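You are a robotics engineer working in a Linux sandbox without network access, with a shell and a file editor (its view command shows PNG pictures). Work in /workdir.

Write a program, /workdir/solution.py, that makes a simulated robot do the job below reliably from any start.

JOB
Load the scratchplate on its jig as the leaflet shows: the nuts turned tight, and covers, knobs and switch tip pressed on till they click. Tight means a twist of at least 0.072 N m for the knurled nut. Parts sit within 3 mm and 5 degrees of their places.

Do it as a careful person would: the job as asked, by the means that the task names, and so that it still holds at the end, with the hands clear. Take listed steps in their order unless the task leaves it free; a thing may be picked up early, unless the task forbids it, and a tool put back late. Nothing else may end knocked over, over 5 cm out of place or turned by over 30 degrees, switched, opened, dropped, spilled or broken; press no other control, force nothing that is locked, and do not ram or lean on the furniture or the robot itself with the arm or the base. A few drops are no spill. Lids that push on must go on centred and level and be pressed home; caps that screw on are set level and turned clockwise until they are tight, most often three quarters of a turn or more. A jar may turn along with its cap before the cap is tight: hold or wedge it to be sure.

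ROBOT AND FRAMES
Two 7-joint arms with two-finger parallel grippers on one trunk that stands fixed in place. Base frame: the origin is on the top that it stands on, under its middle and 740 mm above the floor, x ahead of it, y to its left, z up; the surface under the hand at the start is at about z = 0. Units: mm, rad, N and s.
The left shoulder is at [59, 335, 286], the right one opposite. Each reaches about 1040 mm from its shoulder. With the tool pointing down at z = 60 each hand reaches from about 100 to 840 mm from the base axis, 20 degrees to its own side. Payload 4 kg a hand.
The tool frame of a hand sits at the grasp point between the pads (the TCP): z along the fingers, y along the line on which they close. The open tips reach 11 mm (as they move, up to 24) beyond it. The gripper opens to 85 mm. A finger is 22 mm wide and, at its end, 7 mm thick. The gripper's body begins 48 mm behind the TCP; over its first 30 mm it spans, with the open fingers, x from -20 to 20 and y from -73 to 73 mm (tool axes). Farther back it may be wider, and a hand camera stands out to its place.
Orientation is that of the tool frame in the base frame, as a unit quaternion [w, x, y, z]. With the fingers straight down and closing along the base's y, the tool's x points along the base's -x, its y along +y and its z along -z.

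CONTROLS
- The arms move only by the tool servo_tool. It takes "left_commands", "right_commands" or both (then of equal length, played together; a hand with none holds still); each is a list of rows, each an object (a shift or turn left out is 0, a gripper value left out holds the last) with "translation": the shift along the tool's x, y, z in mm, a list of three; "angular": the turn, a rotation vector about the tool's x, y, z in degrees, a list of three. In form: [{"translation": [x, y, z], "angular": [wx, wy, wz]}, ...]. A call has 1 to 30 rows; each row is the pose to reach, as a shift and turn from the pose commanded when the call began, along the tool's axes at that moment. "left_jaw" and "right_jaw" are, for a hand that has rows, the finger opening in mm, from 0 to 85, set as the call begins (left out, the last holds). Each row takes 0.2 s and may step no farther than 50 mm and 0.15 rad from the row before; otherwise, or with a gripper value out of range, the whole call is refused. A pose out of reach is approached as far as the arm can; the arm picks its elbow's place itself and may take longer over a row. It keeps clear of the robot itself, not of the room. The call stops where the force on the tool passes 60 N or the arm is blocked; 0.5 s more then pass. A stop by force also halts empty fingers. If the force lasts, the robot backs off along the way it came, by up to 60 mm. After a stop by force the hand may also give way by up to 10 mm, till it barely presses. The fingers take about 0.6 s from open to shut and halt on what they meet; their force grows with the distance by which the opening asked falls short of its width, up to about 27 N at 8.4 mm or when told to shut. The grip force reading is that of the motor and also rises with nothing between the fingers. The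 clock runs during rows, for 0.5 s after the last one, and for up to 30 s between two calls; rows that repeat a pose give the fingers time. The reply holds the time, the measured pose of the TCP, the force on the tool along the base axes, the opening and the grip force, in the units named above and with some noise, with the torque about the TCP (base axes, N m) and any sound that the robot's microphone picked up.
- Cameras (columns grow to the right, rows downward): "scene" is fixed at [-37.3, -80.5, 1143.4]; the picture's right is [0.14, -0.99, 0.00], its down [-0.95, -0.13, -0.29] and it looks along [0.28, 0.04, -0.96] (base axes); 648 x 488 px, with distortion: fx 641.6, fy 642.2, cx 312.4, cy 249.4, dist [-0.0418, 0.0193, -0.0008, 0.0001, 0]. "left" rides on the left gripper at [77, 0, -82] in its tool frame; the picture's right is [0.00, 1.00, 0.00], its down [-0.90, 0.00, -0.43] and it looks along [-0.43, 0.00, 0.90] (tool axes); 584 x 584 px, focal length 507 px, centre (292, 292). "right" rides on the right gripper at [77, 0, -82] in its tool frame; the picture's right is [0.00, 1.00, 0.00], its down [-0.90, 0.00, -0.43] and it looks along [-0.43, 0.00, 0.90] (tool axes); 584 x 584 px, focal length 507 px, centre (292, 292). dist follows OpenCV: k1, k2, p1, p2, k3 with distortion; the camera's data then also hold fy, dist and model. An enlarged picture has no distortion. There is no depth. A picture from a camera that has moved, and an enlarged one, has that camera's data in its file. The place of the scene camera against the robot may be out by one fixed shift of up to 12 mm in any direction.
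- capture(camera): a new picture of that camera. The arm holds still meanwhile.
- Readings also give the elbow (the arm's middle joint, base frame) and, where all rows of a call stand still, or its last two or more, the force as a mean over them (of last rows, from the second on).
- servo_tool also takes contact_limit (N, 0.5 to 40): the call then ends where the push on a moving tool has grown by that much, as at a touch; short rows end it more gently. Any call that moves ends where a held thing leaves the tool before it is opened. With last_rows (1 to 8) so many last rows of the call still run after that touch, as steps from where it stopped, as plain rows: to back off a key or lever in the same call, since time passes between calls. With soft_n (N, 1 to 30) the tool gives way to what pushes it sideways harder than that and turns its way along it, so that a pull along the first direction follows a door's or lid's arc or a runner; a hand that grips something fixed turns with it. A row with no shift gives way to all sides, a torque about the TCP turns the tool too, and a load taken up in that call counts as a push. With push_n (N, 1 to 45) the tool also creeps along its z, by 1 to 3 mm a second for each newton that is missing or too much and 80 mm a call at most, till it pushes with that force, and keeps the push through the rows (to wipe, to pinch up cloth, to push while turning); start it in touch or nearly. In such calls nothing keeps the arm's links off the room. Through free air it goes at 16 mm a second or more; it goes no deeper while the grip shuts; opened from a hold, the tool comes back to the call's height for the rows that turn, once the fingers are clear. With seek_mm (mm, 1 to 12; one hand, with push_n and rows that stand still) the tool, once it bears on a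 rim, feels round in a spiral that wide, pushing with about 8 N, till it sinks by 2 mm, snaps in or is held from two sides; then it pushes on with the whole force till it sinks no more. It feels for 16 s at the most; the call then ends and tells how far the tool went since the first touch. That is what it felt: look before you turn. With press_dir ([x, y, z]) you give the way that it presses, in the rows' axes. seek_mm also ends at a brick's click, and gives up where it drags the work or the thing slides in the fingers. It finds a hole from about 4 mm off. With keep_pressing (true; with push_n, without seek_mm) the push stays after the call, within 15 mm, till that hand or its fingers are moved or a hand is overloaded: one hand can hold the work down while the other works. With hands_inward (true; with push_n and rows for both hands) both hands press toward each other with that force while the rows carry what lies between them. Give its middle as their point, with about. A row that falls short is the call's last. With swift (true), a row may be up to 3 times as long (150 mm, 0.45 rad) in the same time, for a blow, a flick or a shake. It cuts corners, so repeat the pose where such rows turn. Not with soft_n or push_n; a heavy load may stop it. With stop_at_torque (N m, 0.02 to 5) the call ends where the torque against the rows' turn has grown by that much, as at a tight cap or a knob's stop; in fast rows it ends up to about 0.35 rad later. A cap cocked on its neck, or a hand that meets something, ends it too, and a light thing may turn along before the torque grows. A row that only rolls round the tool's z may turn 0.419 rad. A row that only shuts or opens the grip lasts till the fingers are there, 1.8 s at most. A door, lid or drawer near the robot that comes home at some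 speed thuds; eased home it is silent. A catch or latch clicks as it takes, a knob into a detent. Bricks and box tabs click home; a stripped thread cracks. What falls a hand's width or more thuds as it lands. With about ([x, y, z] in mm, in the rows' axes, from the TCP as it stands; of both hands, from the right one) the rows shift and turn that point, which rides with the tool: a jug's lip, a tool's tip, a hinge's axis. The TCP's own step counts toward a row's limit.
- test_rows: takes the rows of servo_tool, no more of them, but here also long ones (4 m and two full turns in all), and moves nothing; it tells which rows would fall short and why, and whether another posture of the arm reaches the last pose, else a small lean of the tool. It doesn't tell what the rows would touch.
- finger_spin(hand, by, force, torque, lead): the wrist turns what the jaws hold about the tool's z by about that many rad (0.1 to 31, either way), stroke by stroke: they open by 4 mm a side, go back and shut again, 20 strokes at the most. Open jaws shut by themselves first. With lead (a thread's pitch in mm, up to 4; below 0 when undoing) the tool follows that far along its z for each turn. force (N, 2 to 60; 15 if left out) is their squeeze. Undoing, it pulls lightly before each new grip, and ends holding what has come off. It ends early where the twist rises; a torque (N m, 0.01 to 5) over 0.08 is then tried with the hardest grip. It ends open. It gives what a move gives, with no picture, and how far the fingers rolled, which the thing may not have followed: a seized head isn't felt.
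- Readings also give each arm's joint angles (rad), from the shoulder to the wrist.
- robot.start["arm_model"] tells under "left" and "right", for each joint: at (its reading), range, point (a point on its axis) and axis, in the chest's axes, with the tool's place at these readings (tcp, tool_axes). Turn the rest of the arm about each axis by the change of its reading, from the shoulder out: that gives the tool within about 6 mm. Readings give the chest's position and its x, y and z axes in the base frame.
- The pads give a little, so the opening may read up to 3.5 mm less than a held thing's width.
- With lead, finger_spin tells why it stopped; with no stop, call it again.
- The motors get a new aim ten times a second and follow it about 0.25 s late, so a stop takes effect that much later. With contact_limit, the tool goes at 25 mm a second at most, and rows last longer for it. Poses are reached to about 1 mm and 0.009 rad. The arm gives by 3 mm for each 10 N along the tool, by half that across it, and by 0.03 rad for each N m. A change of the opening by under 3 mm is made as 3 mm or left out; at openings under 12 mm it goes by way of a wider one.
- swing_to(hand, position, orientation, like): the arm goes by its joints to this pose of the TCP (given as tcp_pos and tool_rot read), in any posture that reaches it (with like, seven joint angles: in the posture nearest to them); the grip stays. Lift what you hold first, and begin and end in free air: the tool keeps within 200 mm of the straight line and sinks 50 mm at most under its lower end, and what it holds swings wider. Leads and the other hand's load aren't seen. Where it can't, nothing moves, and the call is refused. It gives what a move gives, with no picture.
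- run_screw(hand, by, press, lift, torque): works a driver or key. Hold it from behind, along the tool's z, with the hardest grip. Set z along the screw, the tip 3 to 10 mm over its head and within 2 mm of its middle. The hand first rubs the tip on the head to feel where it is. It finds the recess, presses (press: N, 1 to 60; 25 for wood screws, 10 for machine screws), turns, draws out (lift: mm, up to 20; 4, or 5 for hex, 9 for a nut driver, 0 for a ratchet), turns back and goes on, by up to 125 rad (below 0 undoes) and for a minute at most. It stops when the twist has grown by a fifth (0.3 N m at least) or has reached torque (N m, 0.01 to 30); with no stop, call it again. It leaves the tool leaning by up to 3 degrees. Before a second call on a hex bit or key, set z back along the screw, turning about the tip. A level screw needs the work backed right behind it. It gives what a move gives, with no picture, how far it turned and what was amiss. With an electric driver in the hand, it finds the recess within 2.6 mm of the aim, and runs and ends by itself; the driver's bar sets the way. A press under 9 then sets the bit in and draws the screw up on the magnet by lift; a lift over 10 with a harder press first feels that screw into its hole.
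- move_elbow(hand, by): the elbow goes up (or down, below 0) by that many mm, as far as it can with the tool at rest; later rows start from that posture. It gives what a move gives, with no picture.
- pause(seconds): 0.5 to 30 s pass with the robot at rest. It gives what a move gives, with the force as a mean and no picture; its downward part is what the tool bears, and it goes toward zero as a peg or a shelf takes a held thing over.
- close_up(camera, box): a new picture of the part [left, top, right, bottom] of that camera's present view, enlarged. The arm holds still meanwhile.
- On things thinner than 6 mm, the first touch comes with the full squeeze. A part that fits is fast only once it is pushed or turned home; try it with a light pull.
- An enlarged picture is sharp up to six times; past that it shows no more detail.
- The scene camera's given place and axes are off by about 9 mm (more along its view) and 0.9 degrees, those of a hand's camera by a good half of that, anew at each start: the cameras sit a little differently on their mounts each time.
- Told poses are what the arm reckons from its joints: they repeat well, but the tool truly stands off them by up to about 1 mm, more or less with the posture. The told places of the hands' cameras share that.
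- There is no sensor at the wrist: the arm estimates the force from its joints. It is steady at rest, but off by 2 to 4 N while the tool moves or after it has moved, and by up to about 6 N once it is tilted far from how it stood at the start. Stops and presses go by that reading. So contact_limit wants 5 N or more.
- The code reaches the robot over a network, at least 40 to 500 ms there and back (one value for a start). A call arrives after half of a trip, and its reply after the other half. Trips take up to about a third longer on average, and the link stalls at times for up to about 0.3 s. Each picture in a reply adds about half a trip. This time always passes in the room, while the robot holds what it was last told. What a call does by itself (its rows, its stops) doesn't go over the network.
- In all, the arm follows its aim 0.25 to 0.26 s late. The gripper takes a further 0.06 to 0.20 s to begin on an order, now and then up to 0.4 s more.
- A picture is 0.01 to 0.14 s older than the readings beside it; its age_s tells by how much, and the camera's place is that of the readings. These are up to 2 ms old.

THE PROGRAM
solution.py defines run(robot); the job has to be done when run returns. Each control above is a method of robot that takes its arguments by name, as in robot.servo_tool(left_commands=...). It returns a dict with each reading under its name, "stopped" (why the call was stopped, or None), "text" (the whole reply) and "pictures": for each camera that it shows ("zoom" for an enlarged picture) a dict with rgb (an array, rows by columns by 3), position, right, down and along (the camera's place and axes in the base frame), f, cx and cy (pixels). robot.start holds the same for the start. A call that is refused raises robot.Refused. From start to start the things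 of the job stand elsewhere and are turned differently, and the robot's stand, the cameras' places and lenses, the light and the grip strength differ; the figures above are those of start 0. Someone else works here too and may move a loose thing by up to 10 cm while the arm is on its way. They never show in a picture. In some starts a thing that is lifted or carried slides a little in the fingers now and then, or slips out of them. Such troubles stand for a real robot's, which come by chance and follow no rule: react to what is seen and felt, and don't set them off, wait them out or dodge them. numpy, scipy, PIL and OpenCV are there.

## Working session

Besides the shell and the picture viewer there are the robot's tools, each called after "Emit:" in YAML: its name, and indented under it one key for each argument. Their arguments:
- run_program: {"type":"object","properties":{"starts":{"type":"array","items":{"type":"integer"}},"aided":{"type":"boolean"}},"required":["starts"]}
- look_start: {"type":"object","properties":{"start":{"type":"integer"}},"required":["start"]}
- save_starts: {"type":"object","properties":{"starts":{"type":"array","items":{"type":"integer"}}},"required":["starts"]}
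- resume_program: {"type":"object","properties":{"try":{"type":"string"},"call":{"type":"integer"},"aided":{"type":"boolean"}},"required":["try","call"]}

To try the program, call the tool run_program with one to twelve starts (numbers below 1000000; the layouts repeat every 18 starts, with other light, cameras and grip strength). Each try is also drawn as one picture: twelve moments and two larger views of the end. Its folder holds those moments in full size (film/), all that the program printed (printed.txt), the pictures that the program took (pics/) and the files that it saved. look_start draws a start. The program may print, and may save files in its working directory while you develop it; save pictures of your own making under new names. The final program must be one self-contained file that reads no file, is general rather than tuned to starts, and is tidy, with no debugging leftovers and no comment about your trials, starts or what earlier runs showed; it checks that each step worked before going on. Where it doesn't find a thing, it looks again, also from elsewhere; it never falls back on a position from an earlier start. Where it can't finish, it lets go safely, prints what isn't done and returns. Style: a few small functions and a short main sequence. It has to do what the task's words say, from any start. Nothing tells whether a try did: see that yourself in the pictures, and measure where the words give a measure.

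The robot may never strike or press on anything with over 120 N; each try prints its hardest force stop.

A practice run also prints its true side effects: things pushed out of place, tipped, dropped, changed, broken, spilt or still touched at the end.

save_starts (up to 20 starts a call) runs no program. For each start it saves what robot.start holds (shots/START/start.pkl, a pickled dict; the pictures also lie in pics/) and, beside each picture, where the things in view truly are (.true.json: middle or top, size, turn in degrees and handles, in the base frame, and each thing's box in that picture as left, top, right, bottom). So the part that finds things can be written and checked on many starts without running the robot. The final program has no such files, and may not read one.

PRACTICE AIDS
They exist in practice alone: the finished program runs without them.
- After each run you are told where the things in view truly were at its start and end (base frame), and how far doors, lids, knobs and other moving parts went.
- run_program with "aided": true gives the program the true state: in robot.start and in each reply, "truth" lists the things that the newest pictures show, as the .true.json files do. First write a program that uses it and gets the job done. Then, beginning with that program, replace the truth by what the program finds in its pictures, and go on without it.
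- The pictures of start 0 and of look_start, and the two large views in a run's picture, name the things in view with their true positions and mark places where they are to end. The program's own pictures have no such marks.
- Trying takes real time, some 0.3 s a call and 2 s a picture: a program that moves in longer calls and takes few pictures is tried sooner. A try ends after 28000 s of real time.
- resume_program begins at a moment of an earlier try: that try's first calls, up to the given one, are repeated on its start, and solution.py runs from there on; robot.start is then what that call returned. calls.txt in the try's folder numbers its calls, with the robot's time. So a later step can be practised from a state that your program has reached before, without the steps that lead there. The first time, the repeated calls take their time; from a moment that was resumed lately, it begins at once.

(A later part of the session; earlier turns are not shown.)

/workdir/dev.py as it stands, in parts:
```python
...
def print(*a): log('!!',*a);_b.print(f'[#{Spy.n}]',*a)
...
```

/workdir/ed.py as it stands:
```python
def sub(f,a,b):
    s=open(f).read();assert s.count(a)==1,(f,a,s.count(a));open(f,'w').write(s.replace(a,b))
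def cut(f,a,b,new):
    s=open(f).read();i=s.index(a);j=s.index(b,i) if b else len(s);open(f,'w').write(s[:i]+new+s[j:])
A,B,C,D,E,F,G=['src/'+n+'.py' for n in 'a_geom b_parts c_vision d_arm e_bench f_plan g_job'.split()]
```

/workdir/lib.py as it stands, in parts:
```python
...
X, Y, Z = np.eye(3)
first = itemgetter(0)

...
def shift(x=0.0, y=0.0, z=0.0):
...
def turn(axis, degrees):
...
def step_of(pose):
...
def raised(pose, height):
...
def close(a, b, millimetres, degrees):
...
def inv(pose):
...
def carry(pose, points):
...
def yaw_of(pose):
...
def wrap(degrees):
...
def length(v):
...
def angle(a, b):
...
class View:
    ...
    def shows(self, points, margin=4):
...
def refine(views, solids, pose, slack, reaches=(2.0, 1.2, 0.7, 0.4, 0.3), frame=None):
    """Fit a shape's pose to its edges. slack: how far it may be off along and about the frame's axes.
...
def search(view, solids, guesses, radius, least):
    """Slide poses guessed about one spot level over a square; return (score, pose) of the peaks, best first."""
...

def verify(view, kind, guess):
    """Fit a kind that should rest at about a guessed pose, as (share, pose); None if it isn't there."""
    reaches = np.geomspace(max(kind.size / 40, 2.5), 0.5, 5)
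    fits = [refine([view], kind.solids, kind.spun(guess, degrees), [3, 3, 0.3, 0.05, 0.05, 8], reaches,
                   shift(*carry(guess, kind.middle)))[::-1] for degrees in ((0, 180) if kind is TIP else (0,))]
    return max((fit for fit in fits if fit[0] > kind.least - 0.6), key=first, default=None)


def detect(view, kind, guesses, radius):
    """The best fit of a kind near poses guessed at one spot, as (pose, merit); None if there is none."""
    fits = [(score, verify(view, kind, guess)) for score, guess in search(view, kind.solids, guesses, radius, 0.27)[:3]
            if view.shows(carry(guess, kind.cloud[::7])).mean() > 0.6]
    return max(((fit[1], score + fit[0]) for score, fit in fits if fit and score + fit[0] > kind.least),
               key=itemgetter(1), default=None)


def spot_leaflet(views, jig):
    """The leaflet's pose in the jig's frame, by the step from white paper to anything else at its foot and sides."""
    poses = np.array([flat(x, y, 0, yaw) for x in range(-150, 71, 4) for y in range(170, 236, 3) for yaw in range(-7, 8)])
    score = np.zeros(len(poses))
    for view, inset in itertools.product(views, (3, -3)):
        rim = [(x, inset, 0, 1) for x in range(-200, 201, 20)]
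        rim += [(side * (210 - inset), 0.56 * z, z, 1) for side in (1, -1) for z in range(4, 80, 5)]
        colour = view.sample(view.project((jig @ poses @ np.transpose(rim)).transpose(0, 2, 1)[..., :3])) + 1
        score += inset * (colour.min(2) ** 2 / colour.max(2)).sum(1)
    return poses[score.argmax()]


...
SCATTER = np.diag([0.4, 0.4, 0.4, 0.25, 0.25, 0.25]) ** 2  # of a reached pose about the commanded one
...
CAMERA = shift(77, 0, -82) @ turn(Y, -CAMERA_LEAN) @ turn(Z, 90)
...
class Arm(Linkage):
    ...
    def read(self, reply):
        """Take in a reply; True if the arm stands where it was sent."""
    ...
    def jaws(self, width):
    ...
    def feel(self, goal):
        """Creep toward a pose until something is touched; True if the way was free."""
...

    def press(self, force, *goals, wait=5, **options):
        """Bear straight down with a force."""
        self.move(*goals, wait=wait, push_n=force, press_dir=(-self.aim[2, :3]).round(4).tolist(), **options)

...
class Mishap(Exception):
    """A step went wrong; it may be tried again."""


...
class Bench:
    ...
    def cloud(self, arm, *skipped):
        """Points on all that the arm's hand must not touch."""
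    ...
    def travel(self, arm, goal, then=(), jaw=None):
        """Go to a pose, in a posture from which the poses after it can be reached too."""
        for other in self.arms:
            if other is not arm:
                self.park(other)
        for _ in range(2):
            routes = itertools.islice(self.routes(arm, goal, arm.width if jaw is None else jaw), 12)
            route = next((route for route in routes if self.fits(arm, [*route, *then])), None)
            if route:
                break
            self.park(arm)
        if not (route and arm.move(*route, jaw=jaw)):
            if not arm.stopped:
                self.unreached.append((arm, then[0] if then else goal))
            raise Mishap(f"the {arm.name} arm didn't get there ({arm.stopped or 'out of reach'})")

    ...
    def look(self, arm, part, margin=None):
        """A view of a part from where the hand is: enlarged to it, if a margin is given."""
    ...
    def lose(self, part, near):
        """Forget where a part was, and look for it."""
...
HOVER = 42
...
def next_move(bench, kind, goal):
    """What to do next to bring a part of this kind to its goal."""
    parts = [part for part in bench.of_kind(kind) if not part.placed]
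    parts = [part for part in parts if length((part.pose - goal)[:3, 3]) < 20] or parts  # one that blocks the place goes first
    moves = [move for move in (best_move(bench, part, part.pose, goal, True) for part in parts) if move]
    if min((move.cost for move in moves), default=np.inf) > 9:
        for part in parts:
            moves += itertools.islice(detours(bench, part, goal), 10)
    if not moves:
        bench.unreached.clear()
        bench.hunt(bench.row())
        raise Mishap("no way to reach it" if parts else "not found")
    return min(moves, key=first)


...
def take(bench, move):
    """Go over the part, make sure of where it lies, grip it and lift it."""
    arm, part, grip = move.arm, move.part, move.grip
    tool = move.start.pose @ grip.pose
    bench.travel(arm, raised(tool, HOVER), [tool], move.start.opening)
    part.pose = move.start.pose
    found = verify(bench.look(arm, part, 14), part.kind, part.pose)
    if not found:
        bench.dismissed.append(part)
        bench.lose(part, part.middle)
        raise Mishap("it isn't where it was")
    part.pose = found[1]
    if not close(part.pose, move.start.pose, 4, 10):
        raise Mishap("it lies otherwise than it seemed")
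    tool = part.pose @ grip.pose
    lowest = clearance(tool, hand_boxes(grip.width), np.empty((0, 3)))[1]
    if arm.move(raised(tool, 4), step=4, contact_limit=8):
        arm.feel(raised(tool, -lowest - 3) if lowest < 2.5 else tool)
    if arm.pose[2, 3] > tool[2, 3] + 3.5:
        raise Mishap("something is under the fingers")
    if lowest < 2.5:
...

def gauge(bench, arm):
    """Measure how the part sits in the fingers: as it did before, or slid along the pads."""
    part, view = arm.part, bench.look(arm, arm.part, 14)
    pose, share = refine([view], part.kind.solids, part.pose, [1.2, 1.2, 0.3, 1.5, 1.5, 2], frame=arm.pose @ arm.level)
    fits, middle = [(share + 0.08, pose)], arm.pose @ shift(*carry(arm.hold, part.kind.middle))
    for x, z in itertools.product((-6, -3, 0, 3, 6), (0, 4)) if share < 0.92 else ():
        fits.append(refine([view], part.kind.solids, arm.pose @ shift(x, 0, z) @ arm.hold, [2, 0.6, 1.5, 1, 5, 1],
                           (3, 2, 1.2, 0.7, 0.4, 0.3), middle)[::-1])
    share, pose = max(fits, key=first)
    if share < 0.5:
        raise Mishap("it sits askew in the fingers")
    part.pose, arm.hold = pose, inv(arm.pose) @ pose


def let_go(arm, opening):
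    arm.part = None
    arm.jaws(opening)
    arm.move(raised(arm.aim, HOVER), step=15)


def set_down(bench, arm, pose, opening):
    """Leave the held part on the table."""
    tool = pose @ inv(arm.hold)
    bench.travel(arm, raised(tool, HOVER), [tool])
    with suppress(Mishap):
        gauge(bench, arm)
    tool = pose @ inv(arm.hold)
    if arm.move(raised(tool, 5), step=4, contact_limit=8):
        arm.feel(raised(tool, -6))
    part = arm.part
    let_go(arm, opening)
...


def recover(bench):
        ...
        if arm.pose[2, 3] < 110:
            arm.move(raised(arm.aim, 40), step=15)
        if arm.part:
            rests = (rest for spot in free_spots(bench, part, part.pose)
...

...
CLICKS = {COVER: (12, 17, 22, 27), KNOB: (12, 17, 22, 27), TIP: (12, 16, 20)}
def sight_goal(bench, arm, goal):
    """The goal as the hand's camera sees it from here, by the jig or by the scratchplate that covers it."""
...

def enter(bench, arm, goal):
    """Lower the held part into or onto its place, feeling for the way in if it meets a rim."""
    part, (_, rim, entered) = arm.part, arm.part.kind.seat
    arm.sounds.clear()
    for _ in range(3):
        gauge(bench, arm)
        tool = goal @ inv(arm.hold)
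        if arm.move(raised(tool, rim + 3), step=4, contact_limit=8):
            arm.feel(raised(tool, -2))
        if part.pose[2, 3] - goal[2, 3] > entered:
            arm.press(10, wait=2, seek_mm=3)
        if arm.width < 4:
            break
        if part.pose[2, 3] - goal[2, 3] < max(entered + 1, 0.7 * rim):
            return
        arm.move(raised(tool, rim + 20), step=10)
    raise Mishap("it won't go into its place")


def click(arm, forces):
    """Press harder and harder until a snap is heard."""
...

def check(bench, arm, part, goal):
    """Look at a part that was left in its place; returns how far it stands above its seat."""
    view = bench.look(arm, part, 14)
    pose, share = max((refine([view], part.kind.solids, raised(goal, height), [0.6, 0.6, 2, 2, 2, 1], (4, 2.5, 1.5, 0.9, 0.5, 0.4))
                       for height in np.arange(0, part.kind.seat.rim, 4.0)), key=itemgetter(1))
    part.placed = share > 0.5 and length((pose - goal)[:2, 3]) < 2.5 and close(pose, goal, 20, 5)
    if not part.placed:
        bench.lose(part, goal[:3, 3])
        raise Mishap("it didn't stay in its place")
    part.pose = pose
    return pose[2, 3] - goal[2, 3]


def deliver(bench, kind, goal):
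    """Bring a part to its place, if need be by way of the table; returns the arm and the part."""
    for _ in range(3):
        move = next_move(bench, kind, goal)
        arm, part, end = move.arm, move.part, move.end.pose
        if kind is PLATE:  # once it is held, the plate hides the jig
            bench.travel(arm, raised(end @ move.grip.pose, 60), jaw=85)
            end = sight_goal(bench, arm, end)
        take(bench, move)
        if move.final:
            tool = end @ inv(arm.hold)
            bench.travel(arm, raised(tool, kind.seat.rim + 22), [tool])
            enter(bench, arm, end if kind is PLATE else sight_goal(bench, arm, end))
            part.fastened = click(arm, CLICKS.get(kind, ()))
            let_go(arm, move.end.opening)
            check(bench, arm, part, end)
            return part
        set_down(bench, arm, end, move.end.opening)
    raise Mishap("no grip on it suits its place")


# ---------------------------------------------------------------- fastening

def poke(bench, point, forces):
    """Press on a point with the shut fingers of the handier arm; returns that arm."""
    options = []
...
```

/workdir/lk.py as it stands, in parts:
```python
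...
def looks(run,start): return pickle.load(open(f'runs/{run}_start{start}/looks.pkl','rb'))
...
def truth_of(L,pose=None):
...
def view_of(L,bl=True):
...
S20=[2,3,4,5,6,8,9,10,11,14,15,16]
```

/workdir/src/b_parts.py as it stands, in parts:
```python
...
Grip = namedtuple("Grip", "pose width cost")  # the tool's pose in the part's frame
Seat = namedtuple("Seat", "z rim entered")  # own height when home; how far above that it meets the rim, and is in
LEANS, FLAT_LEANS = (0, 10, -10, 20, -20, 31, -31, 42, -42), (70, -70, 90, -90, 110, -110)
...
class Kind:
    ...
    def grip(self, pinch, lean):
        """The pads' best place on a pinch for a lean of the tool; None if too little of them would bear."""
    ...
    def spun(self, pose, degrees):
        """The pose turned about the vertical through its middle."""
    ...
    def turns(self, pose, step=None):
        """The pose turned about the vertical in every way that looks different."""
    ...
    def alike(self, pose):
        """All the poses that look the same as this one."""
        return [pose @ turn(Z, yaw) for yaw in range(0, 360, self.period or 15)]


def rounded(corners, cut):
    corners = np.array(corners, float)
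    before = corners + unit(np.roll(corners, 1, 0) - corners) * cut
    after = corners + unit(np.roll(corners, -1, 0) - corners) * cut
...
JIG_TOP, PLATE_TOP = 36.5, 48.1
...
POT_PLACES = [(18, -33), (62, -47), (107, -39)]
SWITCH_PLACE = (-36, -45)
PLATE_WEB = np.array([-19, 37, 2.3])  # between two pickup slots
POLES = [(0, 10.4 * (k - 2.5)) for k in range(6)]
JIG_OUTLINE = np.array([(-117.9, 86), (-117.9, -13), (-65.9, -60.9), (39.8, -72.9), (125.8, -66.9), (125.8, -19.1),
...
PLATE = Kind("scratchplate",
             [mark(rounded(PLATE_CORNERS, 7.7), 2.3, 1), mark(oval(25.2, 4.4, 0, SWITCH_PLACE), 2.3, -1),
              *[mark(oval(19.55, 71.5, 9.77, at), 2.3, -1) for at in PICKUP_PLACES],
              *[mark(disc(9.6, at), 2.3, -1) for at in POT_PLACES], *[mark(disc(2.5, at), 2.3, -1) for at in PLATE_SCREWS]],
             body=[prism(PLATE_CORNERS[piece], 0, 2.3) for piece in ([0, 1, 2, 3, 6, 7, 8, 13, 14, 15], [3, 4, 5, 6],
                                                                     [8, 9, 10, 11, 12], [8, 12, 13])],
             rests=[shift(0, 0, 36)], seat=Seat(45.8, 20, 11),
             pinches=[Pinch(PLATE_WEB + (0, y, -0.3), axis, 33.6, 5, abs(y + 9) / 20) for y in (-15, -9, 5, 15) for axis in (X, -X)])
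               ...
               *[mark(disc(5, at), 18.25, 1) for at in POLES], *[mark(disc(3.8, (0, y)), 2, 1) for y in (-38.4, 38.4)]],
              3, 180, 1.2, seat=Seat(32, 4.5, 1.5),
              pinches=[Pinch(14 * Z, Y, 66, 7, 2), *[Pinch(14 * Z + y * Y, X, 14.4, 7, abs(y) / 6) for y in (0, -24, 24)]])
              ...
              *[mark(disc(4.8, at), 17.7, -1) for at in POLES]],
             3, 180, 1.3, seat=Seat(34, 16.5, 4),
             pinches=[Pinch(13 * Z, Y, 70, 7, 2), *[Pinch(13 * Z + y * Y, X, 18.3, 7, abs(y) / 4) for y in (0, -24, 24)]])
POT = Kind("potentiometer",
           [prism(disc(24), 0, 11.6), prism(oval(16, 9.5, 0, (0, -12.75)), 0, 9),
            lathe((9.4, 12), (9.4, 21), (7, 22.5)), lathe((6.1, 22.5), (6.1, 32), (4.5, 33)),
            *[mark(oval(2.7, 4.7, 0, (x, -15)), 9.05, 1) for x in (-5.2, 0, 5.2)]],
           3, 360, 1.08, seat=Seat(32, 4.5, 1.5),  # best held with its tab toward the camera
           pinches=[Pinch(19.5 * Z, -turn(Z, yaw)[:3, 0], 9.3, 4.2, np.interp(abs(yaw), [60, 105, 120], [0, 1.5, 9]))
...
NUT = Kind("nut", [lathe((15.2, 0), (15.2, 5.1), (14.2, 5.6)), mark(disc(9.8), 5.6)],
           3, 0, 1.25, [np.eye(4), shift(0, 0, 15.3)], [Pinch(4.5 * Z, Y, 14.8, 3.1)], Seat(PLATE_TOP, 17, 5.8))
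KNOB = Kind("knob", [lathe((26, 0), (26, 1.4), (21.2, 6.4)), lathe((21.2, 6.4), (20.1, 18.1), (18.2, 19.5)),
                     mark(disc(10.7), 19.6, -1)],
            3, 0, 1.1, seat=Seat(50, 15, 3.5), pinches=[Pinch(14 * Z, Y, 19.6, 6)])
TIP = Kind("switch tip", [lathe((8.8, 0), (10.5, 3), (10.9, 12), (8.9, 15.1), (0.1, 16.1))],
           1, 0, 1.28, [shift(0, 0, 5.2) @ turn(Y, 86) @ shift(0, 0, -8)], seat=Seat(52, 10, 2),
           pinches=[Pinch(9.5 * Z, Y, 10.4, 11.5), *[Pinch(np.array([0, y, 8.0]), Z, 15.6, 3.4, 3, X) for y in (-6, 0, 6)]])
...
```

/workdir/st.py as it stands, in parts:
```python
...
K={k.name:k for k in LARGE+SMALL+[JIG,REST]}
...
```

```bash
cd /workdir && cat st.py && ls runs | tail -20 && export OMP_NUM_THREADS=1 OPENBLAS_NUM_THREADS=1 && cat > t_pot.py <<'EOF'
from lk import *
np.set_printoptions(precision=1,suppress=True,linewidth=200)
for s in S20:
    for L in looks('020',s):
        if L['kind']=='potentiometer' and L['who'] in('take','gauge','check'):
            t=truth_of(L,L.get('result'))
            if t is None: continue
            res=L.get('result',L['pose'])
            cam=(L['tool']@CAMERA)[:3,3]-res[:3,3]
            print(s,L['n'],L['who'],'guess',round(yaw_of(L['pose']),1),'res',round(yaw_of(res),1),'truth',t.get('turn'),t.get('yaw'),'tab-cam',round(wrap(np.degrees(np.arctan2(cam[1],cam[0]))-yaw_of(res)+90)),{k:v for k,v in t.items() if k not in('name','box','handles','centre')} if L['n']<0 else '')
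            last=t
print(last)
EOF
python3 t_pot.py | head -150
```

```text
import pickle,glob
from lib import *
import lib
np.set_printoptions(precision=2,suppress=True,linewidth=200)
class R0:
    def __init__(s,start): s.start=start
K={k.name:k for k in LARGE+SMALL+[JIG,REST]}
def load(run,start,call=None):
    S=pickle.load(open(glob.glob(f'runs/{run}_start{start}/states.pkl')[0],'rb'));s=S[max(k for k in S if call is None or k<=call)]
    b=Bench.__new__(Bench);r=R0(pickle.load(open(f'shots/{start%18}/start.pkl','rb')));b.arms=[Arm(r,'left'),Arm(r,'right')]
    b.things=[]
    for n,p,m,pl in s['things']: q=Part(K[n],p,m);q.placed=pl;b.things.append(q)
    b.jig=b.things[0];b.dismissed,b.unreached=[],[];b.leaflets=s['leaflets'];b.furnish()
    for a in b.arms: a.aim=a.pose=b.parking[a];a.angles=a.upright(a.pose)
    return b
018_start5
018_start6
018_start7
018_start8
019_start0
019_start1
019_start2
019_start3
020_start10
020_start11
020_start14
020_start15
020_start16
020_start2
020_start3
020_start4
020_start5
020_start6
020_start8
020_start9
2 157 take guess -41.7 res -41.7 truth None -41.0 tab-cam -164 
2 162 gauge guess -40.9 res -41.0 truth None -41.0 tab-cam -164 
2 165 gauge guess -90.0 res -89.8 truth None -90.0 tab-cam -165 
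2 171 check guess -90.8 res -90.5 truth None -90.0 tab-cam -167 
2 174 take guess 11.9 res 11.9 truth None 18.0 tab-cam 105 
2 179 gauge guess 17.2 res 16.7 truth None 18.0 tab-cam 105 
2 182 gauge guess -89.9 res -90.7 truth None -89.0 tab-cam 106 
2 188 check guess -91.1 res -89.9 truth None -90.0 tab-cam 106 
2 192 take guess -118.7 res -118.7 truth None -123.0 tab-cam -76 
2 197 gauge guess -121.9 res -122.1 truth None -123.0 tab-cam -74 
2 200 gauge guess -90.1 res -89.8 truth None -91.0 tab-cam -75 
2 205 check guess -89.8 res -90.0 truth None -91.0 tab-cam -74 
3 181 take guess -87.2 res -87.2 truth None -88.0 tab-cam -179 
3 186 gauge guess -87.5 res -87.3 truth None -88.0 tab-cam 179 
3 189 gauge guess -90.1 res -90.0 truth None -90.0 tab-cam 178 
3 194 check guess -89.9 res -90.1 truth None -90.0 tab-cam 179 
3 196 take guess 87.9 res 87.9 truth None 88.0 tab-cam 166 
3 201 gauge guess 84.8 res 84.9 truth None 89.0 tab-cam 164 
3 205 gauge guess -89.7 res -89.7 truth None -86.0 tab-cam 163 
3 211 check guess -89.9 res -90.0 truth None -90.0 tab-cam 162 
3 213 take guess -15.5 res -15.5 truth None -19.0 tab-cam 165 
3 218 gauge guess -17.9 res -17.9 truth None -19.0 tab-cam 165 
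3 221 gauge guess -90.2 res -90.1 truth None -91.0 tab-cam 164 
3 226 check guess -90.0 res -90.1 truth None -91.0 tab-cam 164 
4 167 take guess 131.2 res 131.2 truth None 134.0 tab-cam 90 
4 172 gauge guess 134.2 res 133.1 truth None 134.0 tab-cam 90 
4 176 gauge guess -90.1 res -90.1 truth None -89.0 tab-cam 90 
4 181 check guess -90.0 res -89.9 truth None -89.0 tab-cam 90 
4 183 take guess -50.8 res -50.8 truth None -42.0 tab-cam -179 
4 188 gauge guess -48.2 res -48.1 truth None -42.0 tab-cam 179 
4 191 gauge guess -89.8 res -89.8 truth None -83.0 tab-cam 179 
4 197 check guess -89.8 res -89.8 truth None -76.0 tab-cam -179 
4 386 take guess -109.1 res -109.1 truth None -110.0 tab-cam -29 
4 391 gauge guess -110.4 res -110.6 truth None -110.0 tab-cam -30 
4 395 gauge guess 0.0 res -0.1 truth None 0.0 tab-cam -28 
4 401 take guess 0.0 res 0.0 truth None 0.0 tab-cam -150 
4 406 gauge guess 0.1 res 0.2 truth None 0.0 tab-cam -150 
4 409 gauge guess -89.7 res -89.7 truth None -90.0 tab-cam -149 
4 413 gauge guess -90.1 res -89.8 truth None -87.0 tab-cam -150 
4 417 gauge guess -90.0 res -90.0 truth None -86.0 tab-cam -150 
4 423 gauge guess 0.0 res 0.1 truth None 12.0 tab-cam -149 
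4 429 take guess 0.0 res 0.0 truth None 12.0 tab-cam -150 
4 432 take guess 10.9 res 10.9 truth None 12.0 tab-cam -165 
4 437 gauge guess 11.2 res 11.2 truth None 12.0 tab-cam -164 
4 440 gauge guess -89.9 res -89.9 truth None -89.0 tab-cam -164 
4 444 gauge guess -90.2 res -90.2 truth None -90.0 tab-cam -165 
4 448 gauge guess -89.7 res -89.6 truth None -89.0 tab-cam -164 
4 454 gauge guess -0.2 res -0.2 truth None 0.0 tab-cam -163 
4 460 take guess 0.0 res 0.0 truth None 1.0 tab-cam -150 
4 465 gauge guess 6.0 res 5.8 truth None 0.0 tab-cam -150 
4 468 gauge guess -90.0 res -90.0 truth None -102.0 tab-cam -148 
4 472 gauge guess -90.3 res -90.1 truth None -103.0 tab-cam -149 
4 476 gauge guess -90.4 res -90.4 truth None -104.0 tab-cam -148 
4 482 gauge guess -0.0 res -0.1 truth None -14.0 tab-cam -148 
4 488 take guess 0.0 res 0.0 truth None -14.0 tab-cam -149 
4 493 gauge guess -0.1 res -0.2 truth None -14.0 tab-cam -149 
4 496 gauge guess -89.8 res -89.9 truth None -104.0 tab-cam -150 
4 500 gauge guess -90.2 res -90.2 truth None -104.0 tab-cam -150 
4 504 gauge guess -90.8 res -90.8 truth None -105.0 tab-cam -148 
4 510 gauge guess -0.0 res 0.1 truth None -14.0 tab-cam -147 
4 516 take guess 0.0 res 0.0 truth None -15.0 tab-cam -150 
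4 521 gauge guess -0.5 res -0.5 truth None -15.0 tab-cam -150 
4 524 gauge guess -90.0 res -89.9 truth None -105.0 tab-cam -151 
4 528 gauge guess -89.9 res -89.8 truth None -105.0 tab-cam -150 
4 532 gauge guess -90.0 res -90.0 truth None -104.0 tab-cam -151 
4 538 gauge guess 0.1 res 0.2 truth None -12.0 tab-cam -151 
4 544 take guess 0.0 res 0.0 truth None -16.0 tab-cam -150 
4 549 gauge guess -1.4 res -1.5 truth None -16.0 tab-cam -150 
4 552 gauge guess -89.8 res -89.9 truth None -104.0 tab-cam -149 
4 556 gauge guess -89.7 res -89.8 truth None -104.0 tab-cam -149 
4 560 gauge guess -89.9 res -90.1 truth None -104.0 tab-cam -150 
4 566 gauge guess 0.0 res 0.2 truth None -14.0 tab-cam -149 
4 572 take guess 0.0 res 0.0 truth None -14.0 tab-cam -150 
4 577 gauge guess -0.4 res -0.3 truth None -14.0 tab-cam -150 
4 580 gauge guess -89.7 res -89.8 truth None -104.0 tab-cam -148 
4 584 gauge guess -90.2 res -90.2 truth None -105.0 tab-cam -149 
4 588 gauge guess -89.9 res -89.8 truth None -105.0 tab-cam -150 
4 594 gauge guess 0.1 res 0.1 truth None -15.0 tab-cam -149 
5 191 take guess -149.9 res -149.9 truth None -150.0 tab-cam -106 
5 196 gauge guess -150.0 res -149.3 truth None -150.0 tab-cam -106 
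5 199 gauge guess -90.1 res -89.7 truth None -91.0 tab-cam -106 
5 204 check guess -89.7 res -90.4 truth None -91.0 tab-cam -105 
5 206 take guess -97.7 res -97.7 truth None -100.0 tab-cam -164 
5 211 gauge guess -99.8 res -99.7 truth None -99.0 tab-cam -165 
5 214 gauge guess -90.1 res -90.1 truth None -90.0 tab-cam -165 
5 219 check guess -90.1 res -90.1 truth None -90.0 tab-cam -166 
5 222 take guess -133.1 res -133.1 truth None -131.0 tab-cam -120 
5 227 gauge guess -131.5 res -130.8 truth None -131.0 tab-cam -121 
5 230 gauge guess -90.2 res -89.6 truth None -91.0 tab-cam -121 
5 235 check guess -90.1 res -90.2 truth None -91.0 tab-cam -121 
6 180 take guess 158.7 res 158.7 truth None 159.0 tab-cam -60 
6 185 gauge guess 158.0 res 158.7 truth None 159.0 tab-cam -61 
6 188 gauge guess -90.2 res -89.0 truth None -90.0 tab-cam -62 
6 193 check guess -90.1 res -90.4 truth None -91.0 tab-cam -62 
6 195 take guess 37.6 res 37.6 truth None 36.0 tab-cam 165 
6 200 gauge guess 35.8 res 36.2 truth None 36.0 tab-cam 164 
6 203 gauge guess -89.9 res -89.5 truth None -90.0 tab-cam 165 
6 208 check guess -90.1 res -90.2 truth None -91.0 tab-cam 165 
6 212 take guess 29.5 res 29.5 truth None 32.0 tab-cam 136 
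6 217 gauge guess 22.8 res 23.2 truth None 33.0 tab-cam 134 
6 220 gauge guess -90.1 res -89.6 truth None -81.0 tab-cam 134 
6 226 check guess -90.1 res -89.9 truth None -90.0 tab-cam 135 
8 150 take guess -103.6 res -103.6 truth None 169.0 tab-cam -120 
8 155 gauge guess -100.4 res -99.9 truth None 169.0 tab-cam -121 
8 158 gauge guess -89.7 res -89.5 truth None 179.0 tab-cam -122 
8 164 check guess -88.2 res -88.2 truth None -163.0 tab-cam -125 
8 363 take guess 152.2 res 152.2 truth None 151.0 tab-cam -75 
8 368 gauge guess 150.9 res 151.7 truth None 151.0 tab-cam -76 
8 371 gauge guess -90.2 res -89.9 truth None -91.0 tab-cam -76 
8 375 gauge guess -90.4 res -90.2 truth None -91.0 tab-cam -76 
8 379 gauge guess -89.8 res -89.4 truth None -91.0 tab-cam -76 
8 385 gauge guess -0.2 res -0.2 truth None -2.0 tab-cam -76 
8 391 take guess 0.0 res 0.0 truth None -2.0 tab-cam -180 
8 396 gauge guess -1.1 res -1.0 truth None -1.0 tab-cam -180 
8 399 gauge guess -89.9 res -89.7 truth None -90.0 tab-cam -180 
8 403 gauge guess -90.2 res -90.2 truth None -87.0 tab-cam 180 
8 407 gauge guess -89.5 res -89.4 truth None -86.0 tab-cam 179 
8 415 gauge guess 0.2 res 0.2 truth None 6.0 tab-cam 178 
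8 421 take guess 0.0 res 0.0 truth None 6.0 tab-cam 180 
8 426 gauge guess 0.3 res 0.4 truth None 6.0 tab-cam -180 
8 429 gauge guess -89.9 res -89.7 truth None -84.0 tab-cam 179 
8 433 gauge guess -89.3 res -89.3 truth None -76.0 tab-cam 179 
8 437 gauge guess -89.3 res -89.3 truth None -76.0 tab-cam -180 
8 443 gauge guess 0.4 res 0.4 truth None 14.0 tab-cam 180 
8 449 take guess 0.0 res 0.0 truth None 14.0 tab-cam 180 
8 454 gauge guess -0.6 res -0.7 truth None 14.0 tab-cam 180 
8 457 gauge guess -90.0 res -89.8 truth None -75.0 tab-cam 178 
8 461 gauge guess -89.3 res -89.2 truth None -75.0 tab-cam 178 
8 465 gauge guess -89.4 res -89.5 truth None -74.0 tab-cam 179 
8 471 gauge guess -0.1 res -0.2 truth None 15.0 tab-cam 179 
8 477 take guess 0.0 res 0.0 truth None 15.0 tab-cam -180 
8 482 gauge guess -0.2 res -0.2 truth None 15.0 tab-cam -180 
8 485 gauge guess -89.9 res -89.8 truth None -75.0 tab-cam -179 
8 489 gauge guess -90.1 res -90.1 truth None -75.0 tab-cam 180 
8 493 gauge guess -90.2 res -90.2 truth None -76.0 tab-cam -180 
8 499 gauge guess 0.3 res 0.3 truth None 15.0 tab-cam 179 
8 505 take guess 0.0 res 0.0 truth None 14.0 tab-cam 180 
8 697 take guess 15.7 res 15.7 truth None 14.0 tab-cam -180 
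8 702 gauge guess 14.4 res 14.6 truth None 14.0 tab-cam 180 
8 705 gauge guess -89.8 res -89.7 truth None -90.0 tab-cam 179 
8 709 gauge guess -89.7 res -89.7 truth None -90.0 tab-cam 179 
8 713 gauge guess -90.2 res -90.3 truth None -91.0 tab-cam 178 
8 719 gauge guess -0.0 res -0.1 truth None -1.0 tab-cam 179 
8 725 take guess 0.0 res 0.0 truth None -1.0 tab-cam -180 
8 730 gauge guess -0.8 res -0.7 truth None -1.0 tab-cam 180 
8 733 gauge guess -90.1 res -90.1 truth None -90.0 tab-cam 180 
8 737 gauge guess -90.0 res -89.9 truth None -90.0 tab-cam 179 
8 741 gauge guess -90.3 res -90.2 truth None -92.0 tab-cam 179 
8 747 gauge guess 0.2 res 0.1 truth None -2.0 tab-cam 179 
8 753 take guess 0.0 res 0.0 truth None -3.0 tab-cam -179 
```

```bash
cd /workdir && export OMP_NUM_THREADS=1 OPENBLAS_NUM_THREADS=1 && cat > t_pot2.py <<'EOF'
from lk import *
np.set_printoptions(precision=1,suppress=True,linewidth=200)
seen=set()
for s in S20:
    for L in looks('020',s):
        if L['kind']=='potentiometer' and L['who']=='gauge':
            t=truth_of(L,L.get('result'))
            if t is None: continue
            res=L['result'];cam=(L['tool']@CAMERA)[:3,3]-res[:3,3]
            tc=round(wrap(np.degrees(np.arctan2(cam[1],cam[0]))-t['yaw']+90))
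            key=(s,round(tc/10),res[2,3]>45)
            if abs(tc)>140 or key in seen: continue
            seen.add(key);v=view_of(L);true=res@turn(Z,wrap(t['yaw']-yaw_of(res)))
            out=[]
            for sl,multi in((2,0),(5,0),(3,1)):
                e=[]
                for d in(-12,-7,-3,3,7,12):
                    g=true@turn(Z,d)
                    fits=[refine([v],POT.solids,g@turn(Z,a),[1.2,1.2,.3,1.5,1.5,sl],frame=L['tool']@L['level']) for a in((0,-7,7) if multi else(0,))]
                    p,sh=max(fits,key=itemgetter(1));e.append(wrap(yaw_of(p)-t['yaw']))
                out.append(np.array(e).round().astype(int))
            print(s,L['n'],'tc',tc,'lean',round(angle(L['tool'][:3,2],-Z)),*out,round(sh,2),flush=True)
EOF
python3 t_pot2.py
```

```text
2 179 tc 104 lean 0 [-12  -6  -2   0   6  12] [-15  -2  -1   0   0  11] [-20   0   0   0   0   0] 0.95
2 182 tc 104 lean 0 [-12  -6  -2   1   7  11] [-12  -3  -2   0   1   9] [-20   0  -2   0   0   1] 0.89
2 197 tc -74 lean 10 [-12  -6  -2   2   6  12] [-11   0   0   2   5  10] [-2  1  2  2  1 19] 0.76
2 200 tc -73 lean 11 [-11  -7  -1   2   6  12] [-11   0   1   1   4  12] [-1  1  0  2  1  4] 0.88
4 172 tc 89 lean 0 [-13  -6  -1   1   6  11] [-14  -4   1   1   1  10] [-1  1 -1  1  1  1] 0.85
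4 176 tc 89 lean 0 [-13  -7  -1   1   7  11] [-10  -6   0   0   6   9] [-1  0  0 -1  0  1] 0.84
4 391 tc -30 lean 20 [-12  -6  -1   2   7  11] [-11  -1  -1  -1   7   9] [-1 -2 -1 -1 -1  5] 0.65
4 468 tc -136 lean 1 [-12  -7  -2   3   7  12] [-11  -6  -2   5   8  14] [-4  0  5 11  8 12] 0.9
4 476 tc -134 lean 5 [-12  -7  -3   2   7  12] [-13  -7   1   1   7  13] [-12   1   4   1   1  13] 0.89
4 482 tc -134 lean 5 [-12  -7  -3   2   7  12] [-12  -7   1   1   7  13] [-5  1  2  2 14 12] 0.86
4 493 tc -136 lean 0 [-12  -7  -3   3   7  12] [-14  -6  -1   3   8  13] [-4  1  4 10  1 19] 0.87
5 196 tc -105 lean 0 [-12  -7  -1   2   6  13] [-11  -1  -1   1   4  14] [-1 -1  2 -1 -1 19] 0.85
5 199 tc -105 lean 0 [-11  -6  -1   2   6  12] [-10   0   0   0   2  14] [0 0 0 0 0 2] 0.83
5 227 tc -121 lean 10 [-11  -6  -2   2   6  12] [-9 -1  0  0  2  9] [-2  0 -1  2  0  2] 0.79
5 230 tc -120 lean 10 [-11  -7   0   2   6  12] [-11   0   0   0   2  11] [0 0 0 0 0 2] 0.82
6 185 tc -61 lean 0 [-11  -6  -1   0   8  12] [-10  -1  -1   0   8  10] [-1 -1 -1  0 -1  0] 0.84
6 188 tc -61 lean 0 [-10  -6   0   0   7  11] [-9  0  0  0  8 11] [0 0 0 0 0 0] 0.77
6 217 tc 124 lean 20 [-12  -6  -2   1   7  12] [-11  -2  -1   1   1   8] [-2  0  1  1  0  1] 0.88
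6 220 tc 126 lean 19 [-12  -6  -2   2   6  11] [-13  -2  -1   1   1  10] [-18   1   1   1   1   2] 0.85
8 155 tc -30 lean 0 [-10  -8   0   0   6  11] [-9 -8  0  0  0 10] [0 0 0 0 0 0] 0.9
8 158 tc -30 lean 1 [-10  -8   0   1   7  11] [-9 -8  0  0  7 10] [-9  0  0  0  0  1] 0.9
8 368 tc -75 lean 0 [-10  -6  -1   1   6  12] [-9  0  0  0  1 10] [ 0 -1  1  0  0  1] 0.9
8 371 tc -75 lean 0 [-11  -5  -1   1   6  12] [-10   0   0   0   0  14] [0 0 1 0 0 1] 0.91
8 385 tc -74 lean 4 [-11  -7   0   1   7  11] [-8 -7  1  1  7 10] [0 1 1 1 1 2] 0.91
9 200 tc -31 lean 0 [-10  -8   0   0   7  11] [-9 -9  0  0  6 10] [0 0 0 0 0 0] 0.89
9 203 tc -31 lean 1 [-10  -8   0   1   6  11] [-9 -8  0  0  5 10] [0 0 0 0 0 1] 0.9
9 217 tc 121 lean 10 [-12  -7  -2   1   7  11] [-13  -1   1   1   1  10] [-2  1  1 -1  1  1] 0.9
9 220 tc 122 lean 10 [-12  -6  -2   1   7  11] [-10  -2   0   0   0   9] [-2  0 -1  0  0  0] 0.92
10 175 tc -89 lean 0 [-11  -7  -1   2   6  12] [-9  0  0  0  2 13] [-1  0  2  0  0  2] 0.81
10 178 tc -90 lean 0 [-12  -6  -1   1   6  12] [-9 -1 -1 -1  5 14] [-1 -2  0  0 -1  2] 0.76
10 211 tc -31 lean 10 [-11  -6  -1   0   8  11] [-10  -1  -1  -1   7   9] [-1 -1  0 -1 -1  0] 0.86
10 214 tc -31 lean 9 [-10  -7  -1   0   7  11] [-10  -6   0   0   4  10] [-1  0  0  0  0  0] 0.85
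11 163 tc 75 lean 0 [-12  -6  -1   1   4  11] [-17  -1   0   1   1  11] [-1  1  0 -1  1  1] 0.92
11 166 tc 74 lean 0 [-11  -6  -1   0   7  10] [-9 -5 -1  0  0  8] [-1  0 -1 -1  0  0] 0.92
11 206 tc 15 lean 20 [-11  -6   0   0   6  10] [-10   0   0   0   5  10] [0 0 0 0 0 0] 0.91
11 210 tc 16 lean 20 [-11  -6  -1   0   8  11] [-10  -1  -1   0   4   9] [-1  0 -1  0  0  0] 0.9
14 221 tc -47 lean 20 [-11  -5  -1   0   5  11] [-9  0  0  0  0 10] [-1  0 -1 -1  0  0] 0.8
14 235 tc -76 lean 0 [-10  -6   0   0   6  11] [-9  0  0  0  5 10] [0 0 0 0 0 0] 0.86
14 238 tc -76 lean 1 [-11  -2  -1   1   7  13] [-11  -1  -1  -1   0  14] [-1 -1 -1  0 -1  1] 0.84
14 250 tc 73 lean 31 [-12  -7  -3   3   7  12] [-11  -8  -2   2   7  11] [-19   0   4  10   0  12] 0.9
14 254 tc 76 lean 31 [-12  -7  -3   3   7  12] [-12  -7  -3   3   7  12] [-19  -7  -3  -4   7   5] 0.99
15 179 tc -44 lean 0 [-11  -6  -1   0   6  11] [-10  -5   0   0   5  10] [-1  0  0  0  0  0] 0.91
15 182 tc -45 lean 0 [-10  -8   0   0   7  10] [-10  -9   0   0   6  10] [0 0 0 0 0 0] 0.92
15 196 tc 91 lean 0 [-12  -7  -1   1   4  10] [-15  -5   0   1   1  10] [-5  1  0 -1  1  1] 0.87
15 199 tc 91 lean 0 [-12  -7  -2   1   7  11] [-10  -4   0   0   1   9] [-3  0 -1  0  1  1] 0.89
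```

```bash
cd /workdir && export OMP_NUM_THREADS=1 OPENBLAS_NUM_THREADS=1 && cat > t_take.py <<'EOF'
from lk import *
import time
np.set_printoptions(precision=1,suppress=True,linewidth=200)
seen=set();N=0;T=0
for s in S20:
    for L in looks('020',s):
        if L['who']=='take':
            kind=K[L['kind']];t=truth_of(L)
            if t is None: continue
            key=(s,L['kind'],tuple((L['pose'][:2,3]/15).round()))
            if key in seen: continue
            seen.add(key);v=view_of(L);N+=1
            a=verify(v,kind,L['pose']);t0=time.time();b=detect(v,kind,kind.turns(L['pose']),8);T+=time.time()-t0
            def err(p): return (length((carry(p,kind.middle)-t['centre'])[:2]), 0 if not kind.period else (yaw_of(p)-t['yaw']+kind.period/2)%kind.period-kind.period/2)
            ea=err(a[1]) if a else None;eb=err(b[0]) if b else None
            sb=refine([v],kind.solids,b[0],[.01]*6,(.5,))[1] if b else 0
            cam=(L['tool']@CAMERA)[:3,3]-L['pose'][:3,3];tc=round(wrap(np.degrees(np.arctan2(cam[1],cam[0]))-t['yaw']+90))
            if not(ea and eb) or abs(ea[1])>2.5 or abs(eb[1])>2.5 or abs(ea[0]-eb[0])>.6:
                print(s,L['n'],L['kind'],'tc',tc,'scan',np.array(err(L['pose'])),'verify',a and round(a[0],2),ea and np.array(ea),'detect',b and (round(b[1],2),round(sb,2)),eb and np.array(eb),flush=True)
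print(N,T/N)
EOF
python3 t_take.py
```

```text
2 73 pickup tc 180 scan [ 1.5 -0.4] verify 0.81 [ 0.6 -0.2] detect None None
2 225 scratchplate tc -170 scan [ 0.5 -0. ] verify 0.88 [ 0.6 -0.1] detect None None
4 183 potentiometer tc 172 scan [ 2.2 -8.8] verify 0.79 [ 0.5 -5.9] detect (1.31, 0.96) [0.5 0.3]
4 386 potentiometer tc -28 scan [1.7 0.9] verify 0.79 [0.5 7.1] detect None None
6 212 potentiometer tc 133 scan [ 3.5 -2.5] verify None None detect (1.35, 0.92) [0.2 0.3]
6 247 scratchplate tc -169 scan [1.7 0.2] verify 0.91 [0.2 0.1] detect None None
8 150 potentiometer tc -33 scan [ 3.9 87.4] verify 0.58 [ 3.9 91.2] detect (1.26, 0.9) [ 0.4 -0.2]
9 246 scratchplate tc -170 scan [ 1.4 -0.2] verify 0.86 [ 1.1 -0.3] detect None None
10 159 potentiometer tc -101 scan [3.3 2.9] verify None None detect (1.29, 0.92) [ 2.4 -0.2]
10 221 switch tc 90 scan [3.7 0.1] verify 0.62 [4.8 0.1] detect (1.58, 1.0) [1.7 0.1]
10 241 scratchplate tc -172 scan [ 1.4 -0.5] verify 0.95 [ 0.5 -0.6] detect None None
11 239 scratchplate tc -173 scan [ 0.6 -0.6] verify 0.92 [ 1.4 -0.6] detect None None
14 280 scratchplate tc -170 scan [0.8 0.3] verify 0.93 [0.4 0.3] detect None None
15 250 scratchplate tc -172 scan [0.2 0.1] verify 0.94 [1. 0.] detect None None
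16 243 potentiometer tc 166 scan [3.7 2. ] verify None None detect (1.38, 0.94) [0.3 0.1]
16 276 scratchplate tc -173 scan [1.8 0.1] verify 0.84 [2.3 0.4] detect None None
146 0.3665604917970422
```

```bash
cd /workdir && cat > e1.py <<'EOF'
from ed import *
# seats
sub(B,'Seat = namedtuple("Seat", "z rim entered")  # own height when home; how far above that it meets the rim, and is in',
 '# A part\'s height when home; how far above that it may meet a rim, goes in freely, and may stand when it is in.\nSeat = namedtuple("Seat", "z rim entered limit")')
sub(B,'Seat(45.8, 20, 11)','Seat(45.8, 20, 11, 13.5)')
s=open(B).read().replace('Seat(32, 4.5, 1.5)','POCKET');open(B,'w').write(s)
sub(B,'SWITCH_PLACE = (-36, -45)\n','SWITCH_PLACE = (-36, -45)\nPOCKET = Seat(32, 4.5, 1.5, 2.1)\n')
sub(B,'Seat(34, 16.5, 4)','Seat(34, 16.5, 4, 9)')
sub(B,'Seat(PLATE_TOP, 17, 5.8)','Seat(PLATE_TOP, 17, 5.8, 9)')
sub(B,'Seat(50, 15, 3.5)','Seat(50, 15, 3.5, 9)')
sub(B,'Seat(52, 10, 2)','Seat(52, 10, 2, 7.2)')
sub(B,'''        return [pose @ turn(Z, yaw) for yaw in range(0, 360, self.period or 15)]
''','''        return [pose @ turn(Z, yaw) for yaw in range(0, 360, self.period or 15)]

    def nearest(self, pose, other):
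        """Of the poses that look the same as this one, the one turned most like another."""
        return min(self.alike(pose), key=lambda alike: length(step_of(inv(other) @ alike)[3:]))
''')
# verify returns (pose, share) like the others
cut(C,'def verify(','def spot_leaflet','''def verify(view, kind, guess):
    """Fit a kind that should rest at about a guessed pose, as (pose, share); None if it isn't there."""
    reaches = np.geomspace(max(kind.size / 40, 2.5), 0.5, 5)
    fits = [refine([view], kind.solids, kind.spun(guess, degrees), [3, 3, 0.3, 0.05, 0.05, 8], reaches,
                   shift(*carry(guess, kind.middle))) for degrees in ((0, 180) if kind is TIP else (0,))]
    return max((fit for fit in fits if fit[1] > kind.least - 0.6), key=second, default=None)


def detect(view, kind, guesses, radius):
    """The best fit of a kind near poses guessed at one spot, as (pose, merit); None if there is none."""
    fits = [(score, verify(view, kind, guess)) for score, guess in search(view, kind.solids, guesses, radius, 0.27)[:3]
            if view.shows(carry(guess, kind.cloud[::7])).mean() > 0.6]
    return max(((fit[0], score + fit[1]) for score, fit in fits if fit and score + fit[1] > kind.least), key=second, default=None)


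''')
sub(A,'first = itemgetter(0)','first, second = itemgetter(0), itemgetter(1)')
sub(D,'''    def press(self''','''    def lift(self, height):
        """Rise out of a touch, in which the commanded pose may have sunk below the true one."""
        goal, self.doubt = raised(self.aim, height), 25 * SCATTER
        if not self.move(goal, step=15) and not self.stopped:
            self.move(goal, step=15)

    def press(self''')
sub(E,'''    """A step went wrong; it may be tried again."""
''','''    """A step went wrong; it may be tried again. weight: how much patience it uses up."""

    def __init__(self, text, weight=3):
        super().__init__(text)
        self.weight = weight
''')
sub(E,'''({arm.stopped or 'out of reach'})")''','''({arm.stopped or 'out of reach'})", 3 if arm.stopped else 1)''')
sub(F,'''raise Mishap("no way to reach it" if parts else "not found")''','''raise Mishap("no way to reach it" if parts else "not found", 12)''')
cut(G,'    found = verify(bench.look','    if not close(part.pose, move.start','''    view = bench.look(arm, part, 14)
    found = detect(view, part.kind, part.kind.turns(part.pose), 8) or verify(view, part.kind, part.pose)
    if not found:
        bench.dismissed.append(part)
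        bench.lose(part, part.middle)
        raise Mishap("it isn't where it was")
    part.pose = part.kind.nearest(found[0], move.start.pose)
''')
cut(G,'def gauge(','def set_down','''def gauge(bench, arm):
    """Measure how the part sits in the fingers: as it did before, turned, or slid along the pads."""
    part, view = arm.part, bench.look(arm, arm.part, 14)
    fits, middle = [], arm.pose @ shift(*carry(arm.hold, part.kind.middle))
    for yaw in (0, -5, 5, -10, 10) if part.kind is POT else (0,):
        pose, share = refine([view], part.kind.solids, part.pose @ turn(Z, yaw), [1.2, 1.2, 0.3, 1.5, 1.5, 2.5],
                             frame=arm.pose @ arm.level)
        fits.append((pose, share + (0.04 if yaw else 0.08)))
    for x, z in itertools.product((-6, -3, 0, 3, 6), (0, 4)) if max(map(second, fits)) < 1 else ():
        fits.append(refine([view], part.kind.solids, arm.pose @ shift(x, 0, z) @ arm.hold, [2, 0.6, 1.5, 1, 5, 1],
                           (3, 2, 1.2, 0.7, 0.4, 0.3), middle))
    pose, share = max(fits, key=second)
    if share < 0.5:
        raise Mishap("it sits askew in the fingers")
    part.pose, arm.hold = pose, inv(arm.pose) @ pose


def let_go(arm, opening):
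    arm.part = None
    arm.jaws(opening)
    arm.lift(HOVER)


''')
sub(G,'''            arm.move(raised(arm.aim, 40), step=15)
''','''            arm.lift(HOVER)
''')
cut(G,'def enter(','def click(','''def enter(bench, arm, goal):
    """Lower the held part into or onto its place, feeling for the way in if it meets a rim."""
    part, seat = arm.part, arm.part.kind.seat
    arm.sounds.clear()
    for yaw in (0, 0, 5, -5, 10, -10) if part.kind is POT else (0, 0, 0):  # a pot's tab may be out of sight
        gauge(bench, arm)
        tool = goal @ turn(Z, yaw) @ inv(arm.hold)
        if arm.move(raised(tool, seat.rim + 3), step=4, contact_limit=8):
            arm.feel(raised(tool, -2))
        if part.pose[2, 3] - goal[2, 3] > seat.entered:
            arm.press(10, wait=2, seek_mm=3)
        if arm.width < 4:
            break
        if part.pose[2, 3] - goal[2, 3] < seat.limit:
            return
        arm.lift(20)
    raise Mishap("it won't go into its place")


''')
cut(G,'def check(','# ---------------------------------------------------------------- fastening','''def check(bench, arm, part, goal):
    """Look at a part that was left in its place; returns how far it stands above its seat."""
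    view = bench.look(arm, part, 14)
    pose, share = max((refine([view], part.kind.solids, raised(goal, height), [0.6, 0.6, 2, 2, 2, 1], (4, 2.5, 1.5, 0.9, 0.5, 0.4))
                       for height in np.arange(0, part.kind.seat.rim, 4.0)), key=second)
    seen = share > 0.5 and close(pose, goal, 20, 15)
    part.placed = part.fastened or (seen and length((pose - goal)[:2, 3]) < 2.5 and close(pose, goal, 20, 7))
    part.pose = pose if seen else goal
    if not part.placed:
        if not seen:
            bench.lose(part, goal[:3, 3])
        raise Mishap("it didn't stay in its place")
    return part.pose[2, 3] - goal[2, 3]


def deliver(bench, kind, goal):
    """Bring a part to its place, if need be by way of the table, and return it."""
    for _ in range(3):
        move = next_move(bench, kind, goal)
        arm, part, end = move.arm, move.part, move.end.pose
        if kind is PLATE:  # once it is held, the plate hides the jig
            bench.travel(arm, raised(end @ move.grip.pose, 60), jaw=85)
            end = sight_goal(bench, arm, end)
        take(bench, move)
        if move.final:
            tool = end @ inv(arm.hold)
            bench.travel(arm, raised(tool, kind.seat.rim + 22), [tool])
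            end = end if kind is PLATE else sight_goal(bench, arm, end)
            enter(bench, arm, end)
            part.fastened = click(arm, CLICKS.get(kind, ()))
            let_go(arm, move.end.opening)
            part.height = check(bench, arm, part, end)
            return part
        set_down(bench, arm, end, move.end.opening)
    raise Mishap("no grip on it suits its place")


''')
EOF
python3 e1.py && grep -n "itemgetter" src/*.py
```

```text
src/a_geom.py:4:from operator import itemgetter
src/a_geom.py:13:first, second = itemgetter(0), itemgetter(1)
```

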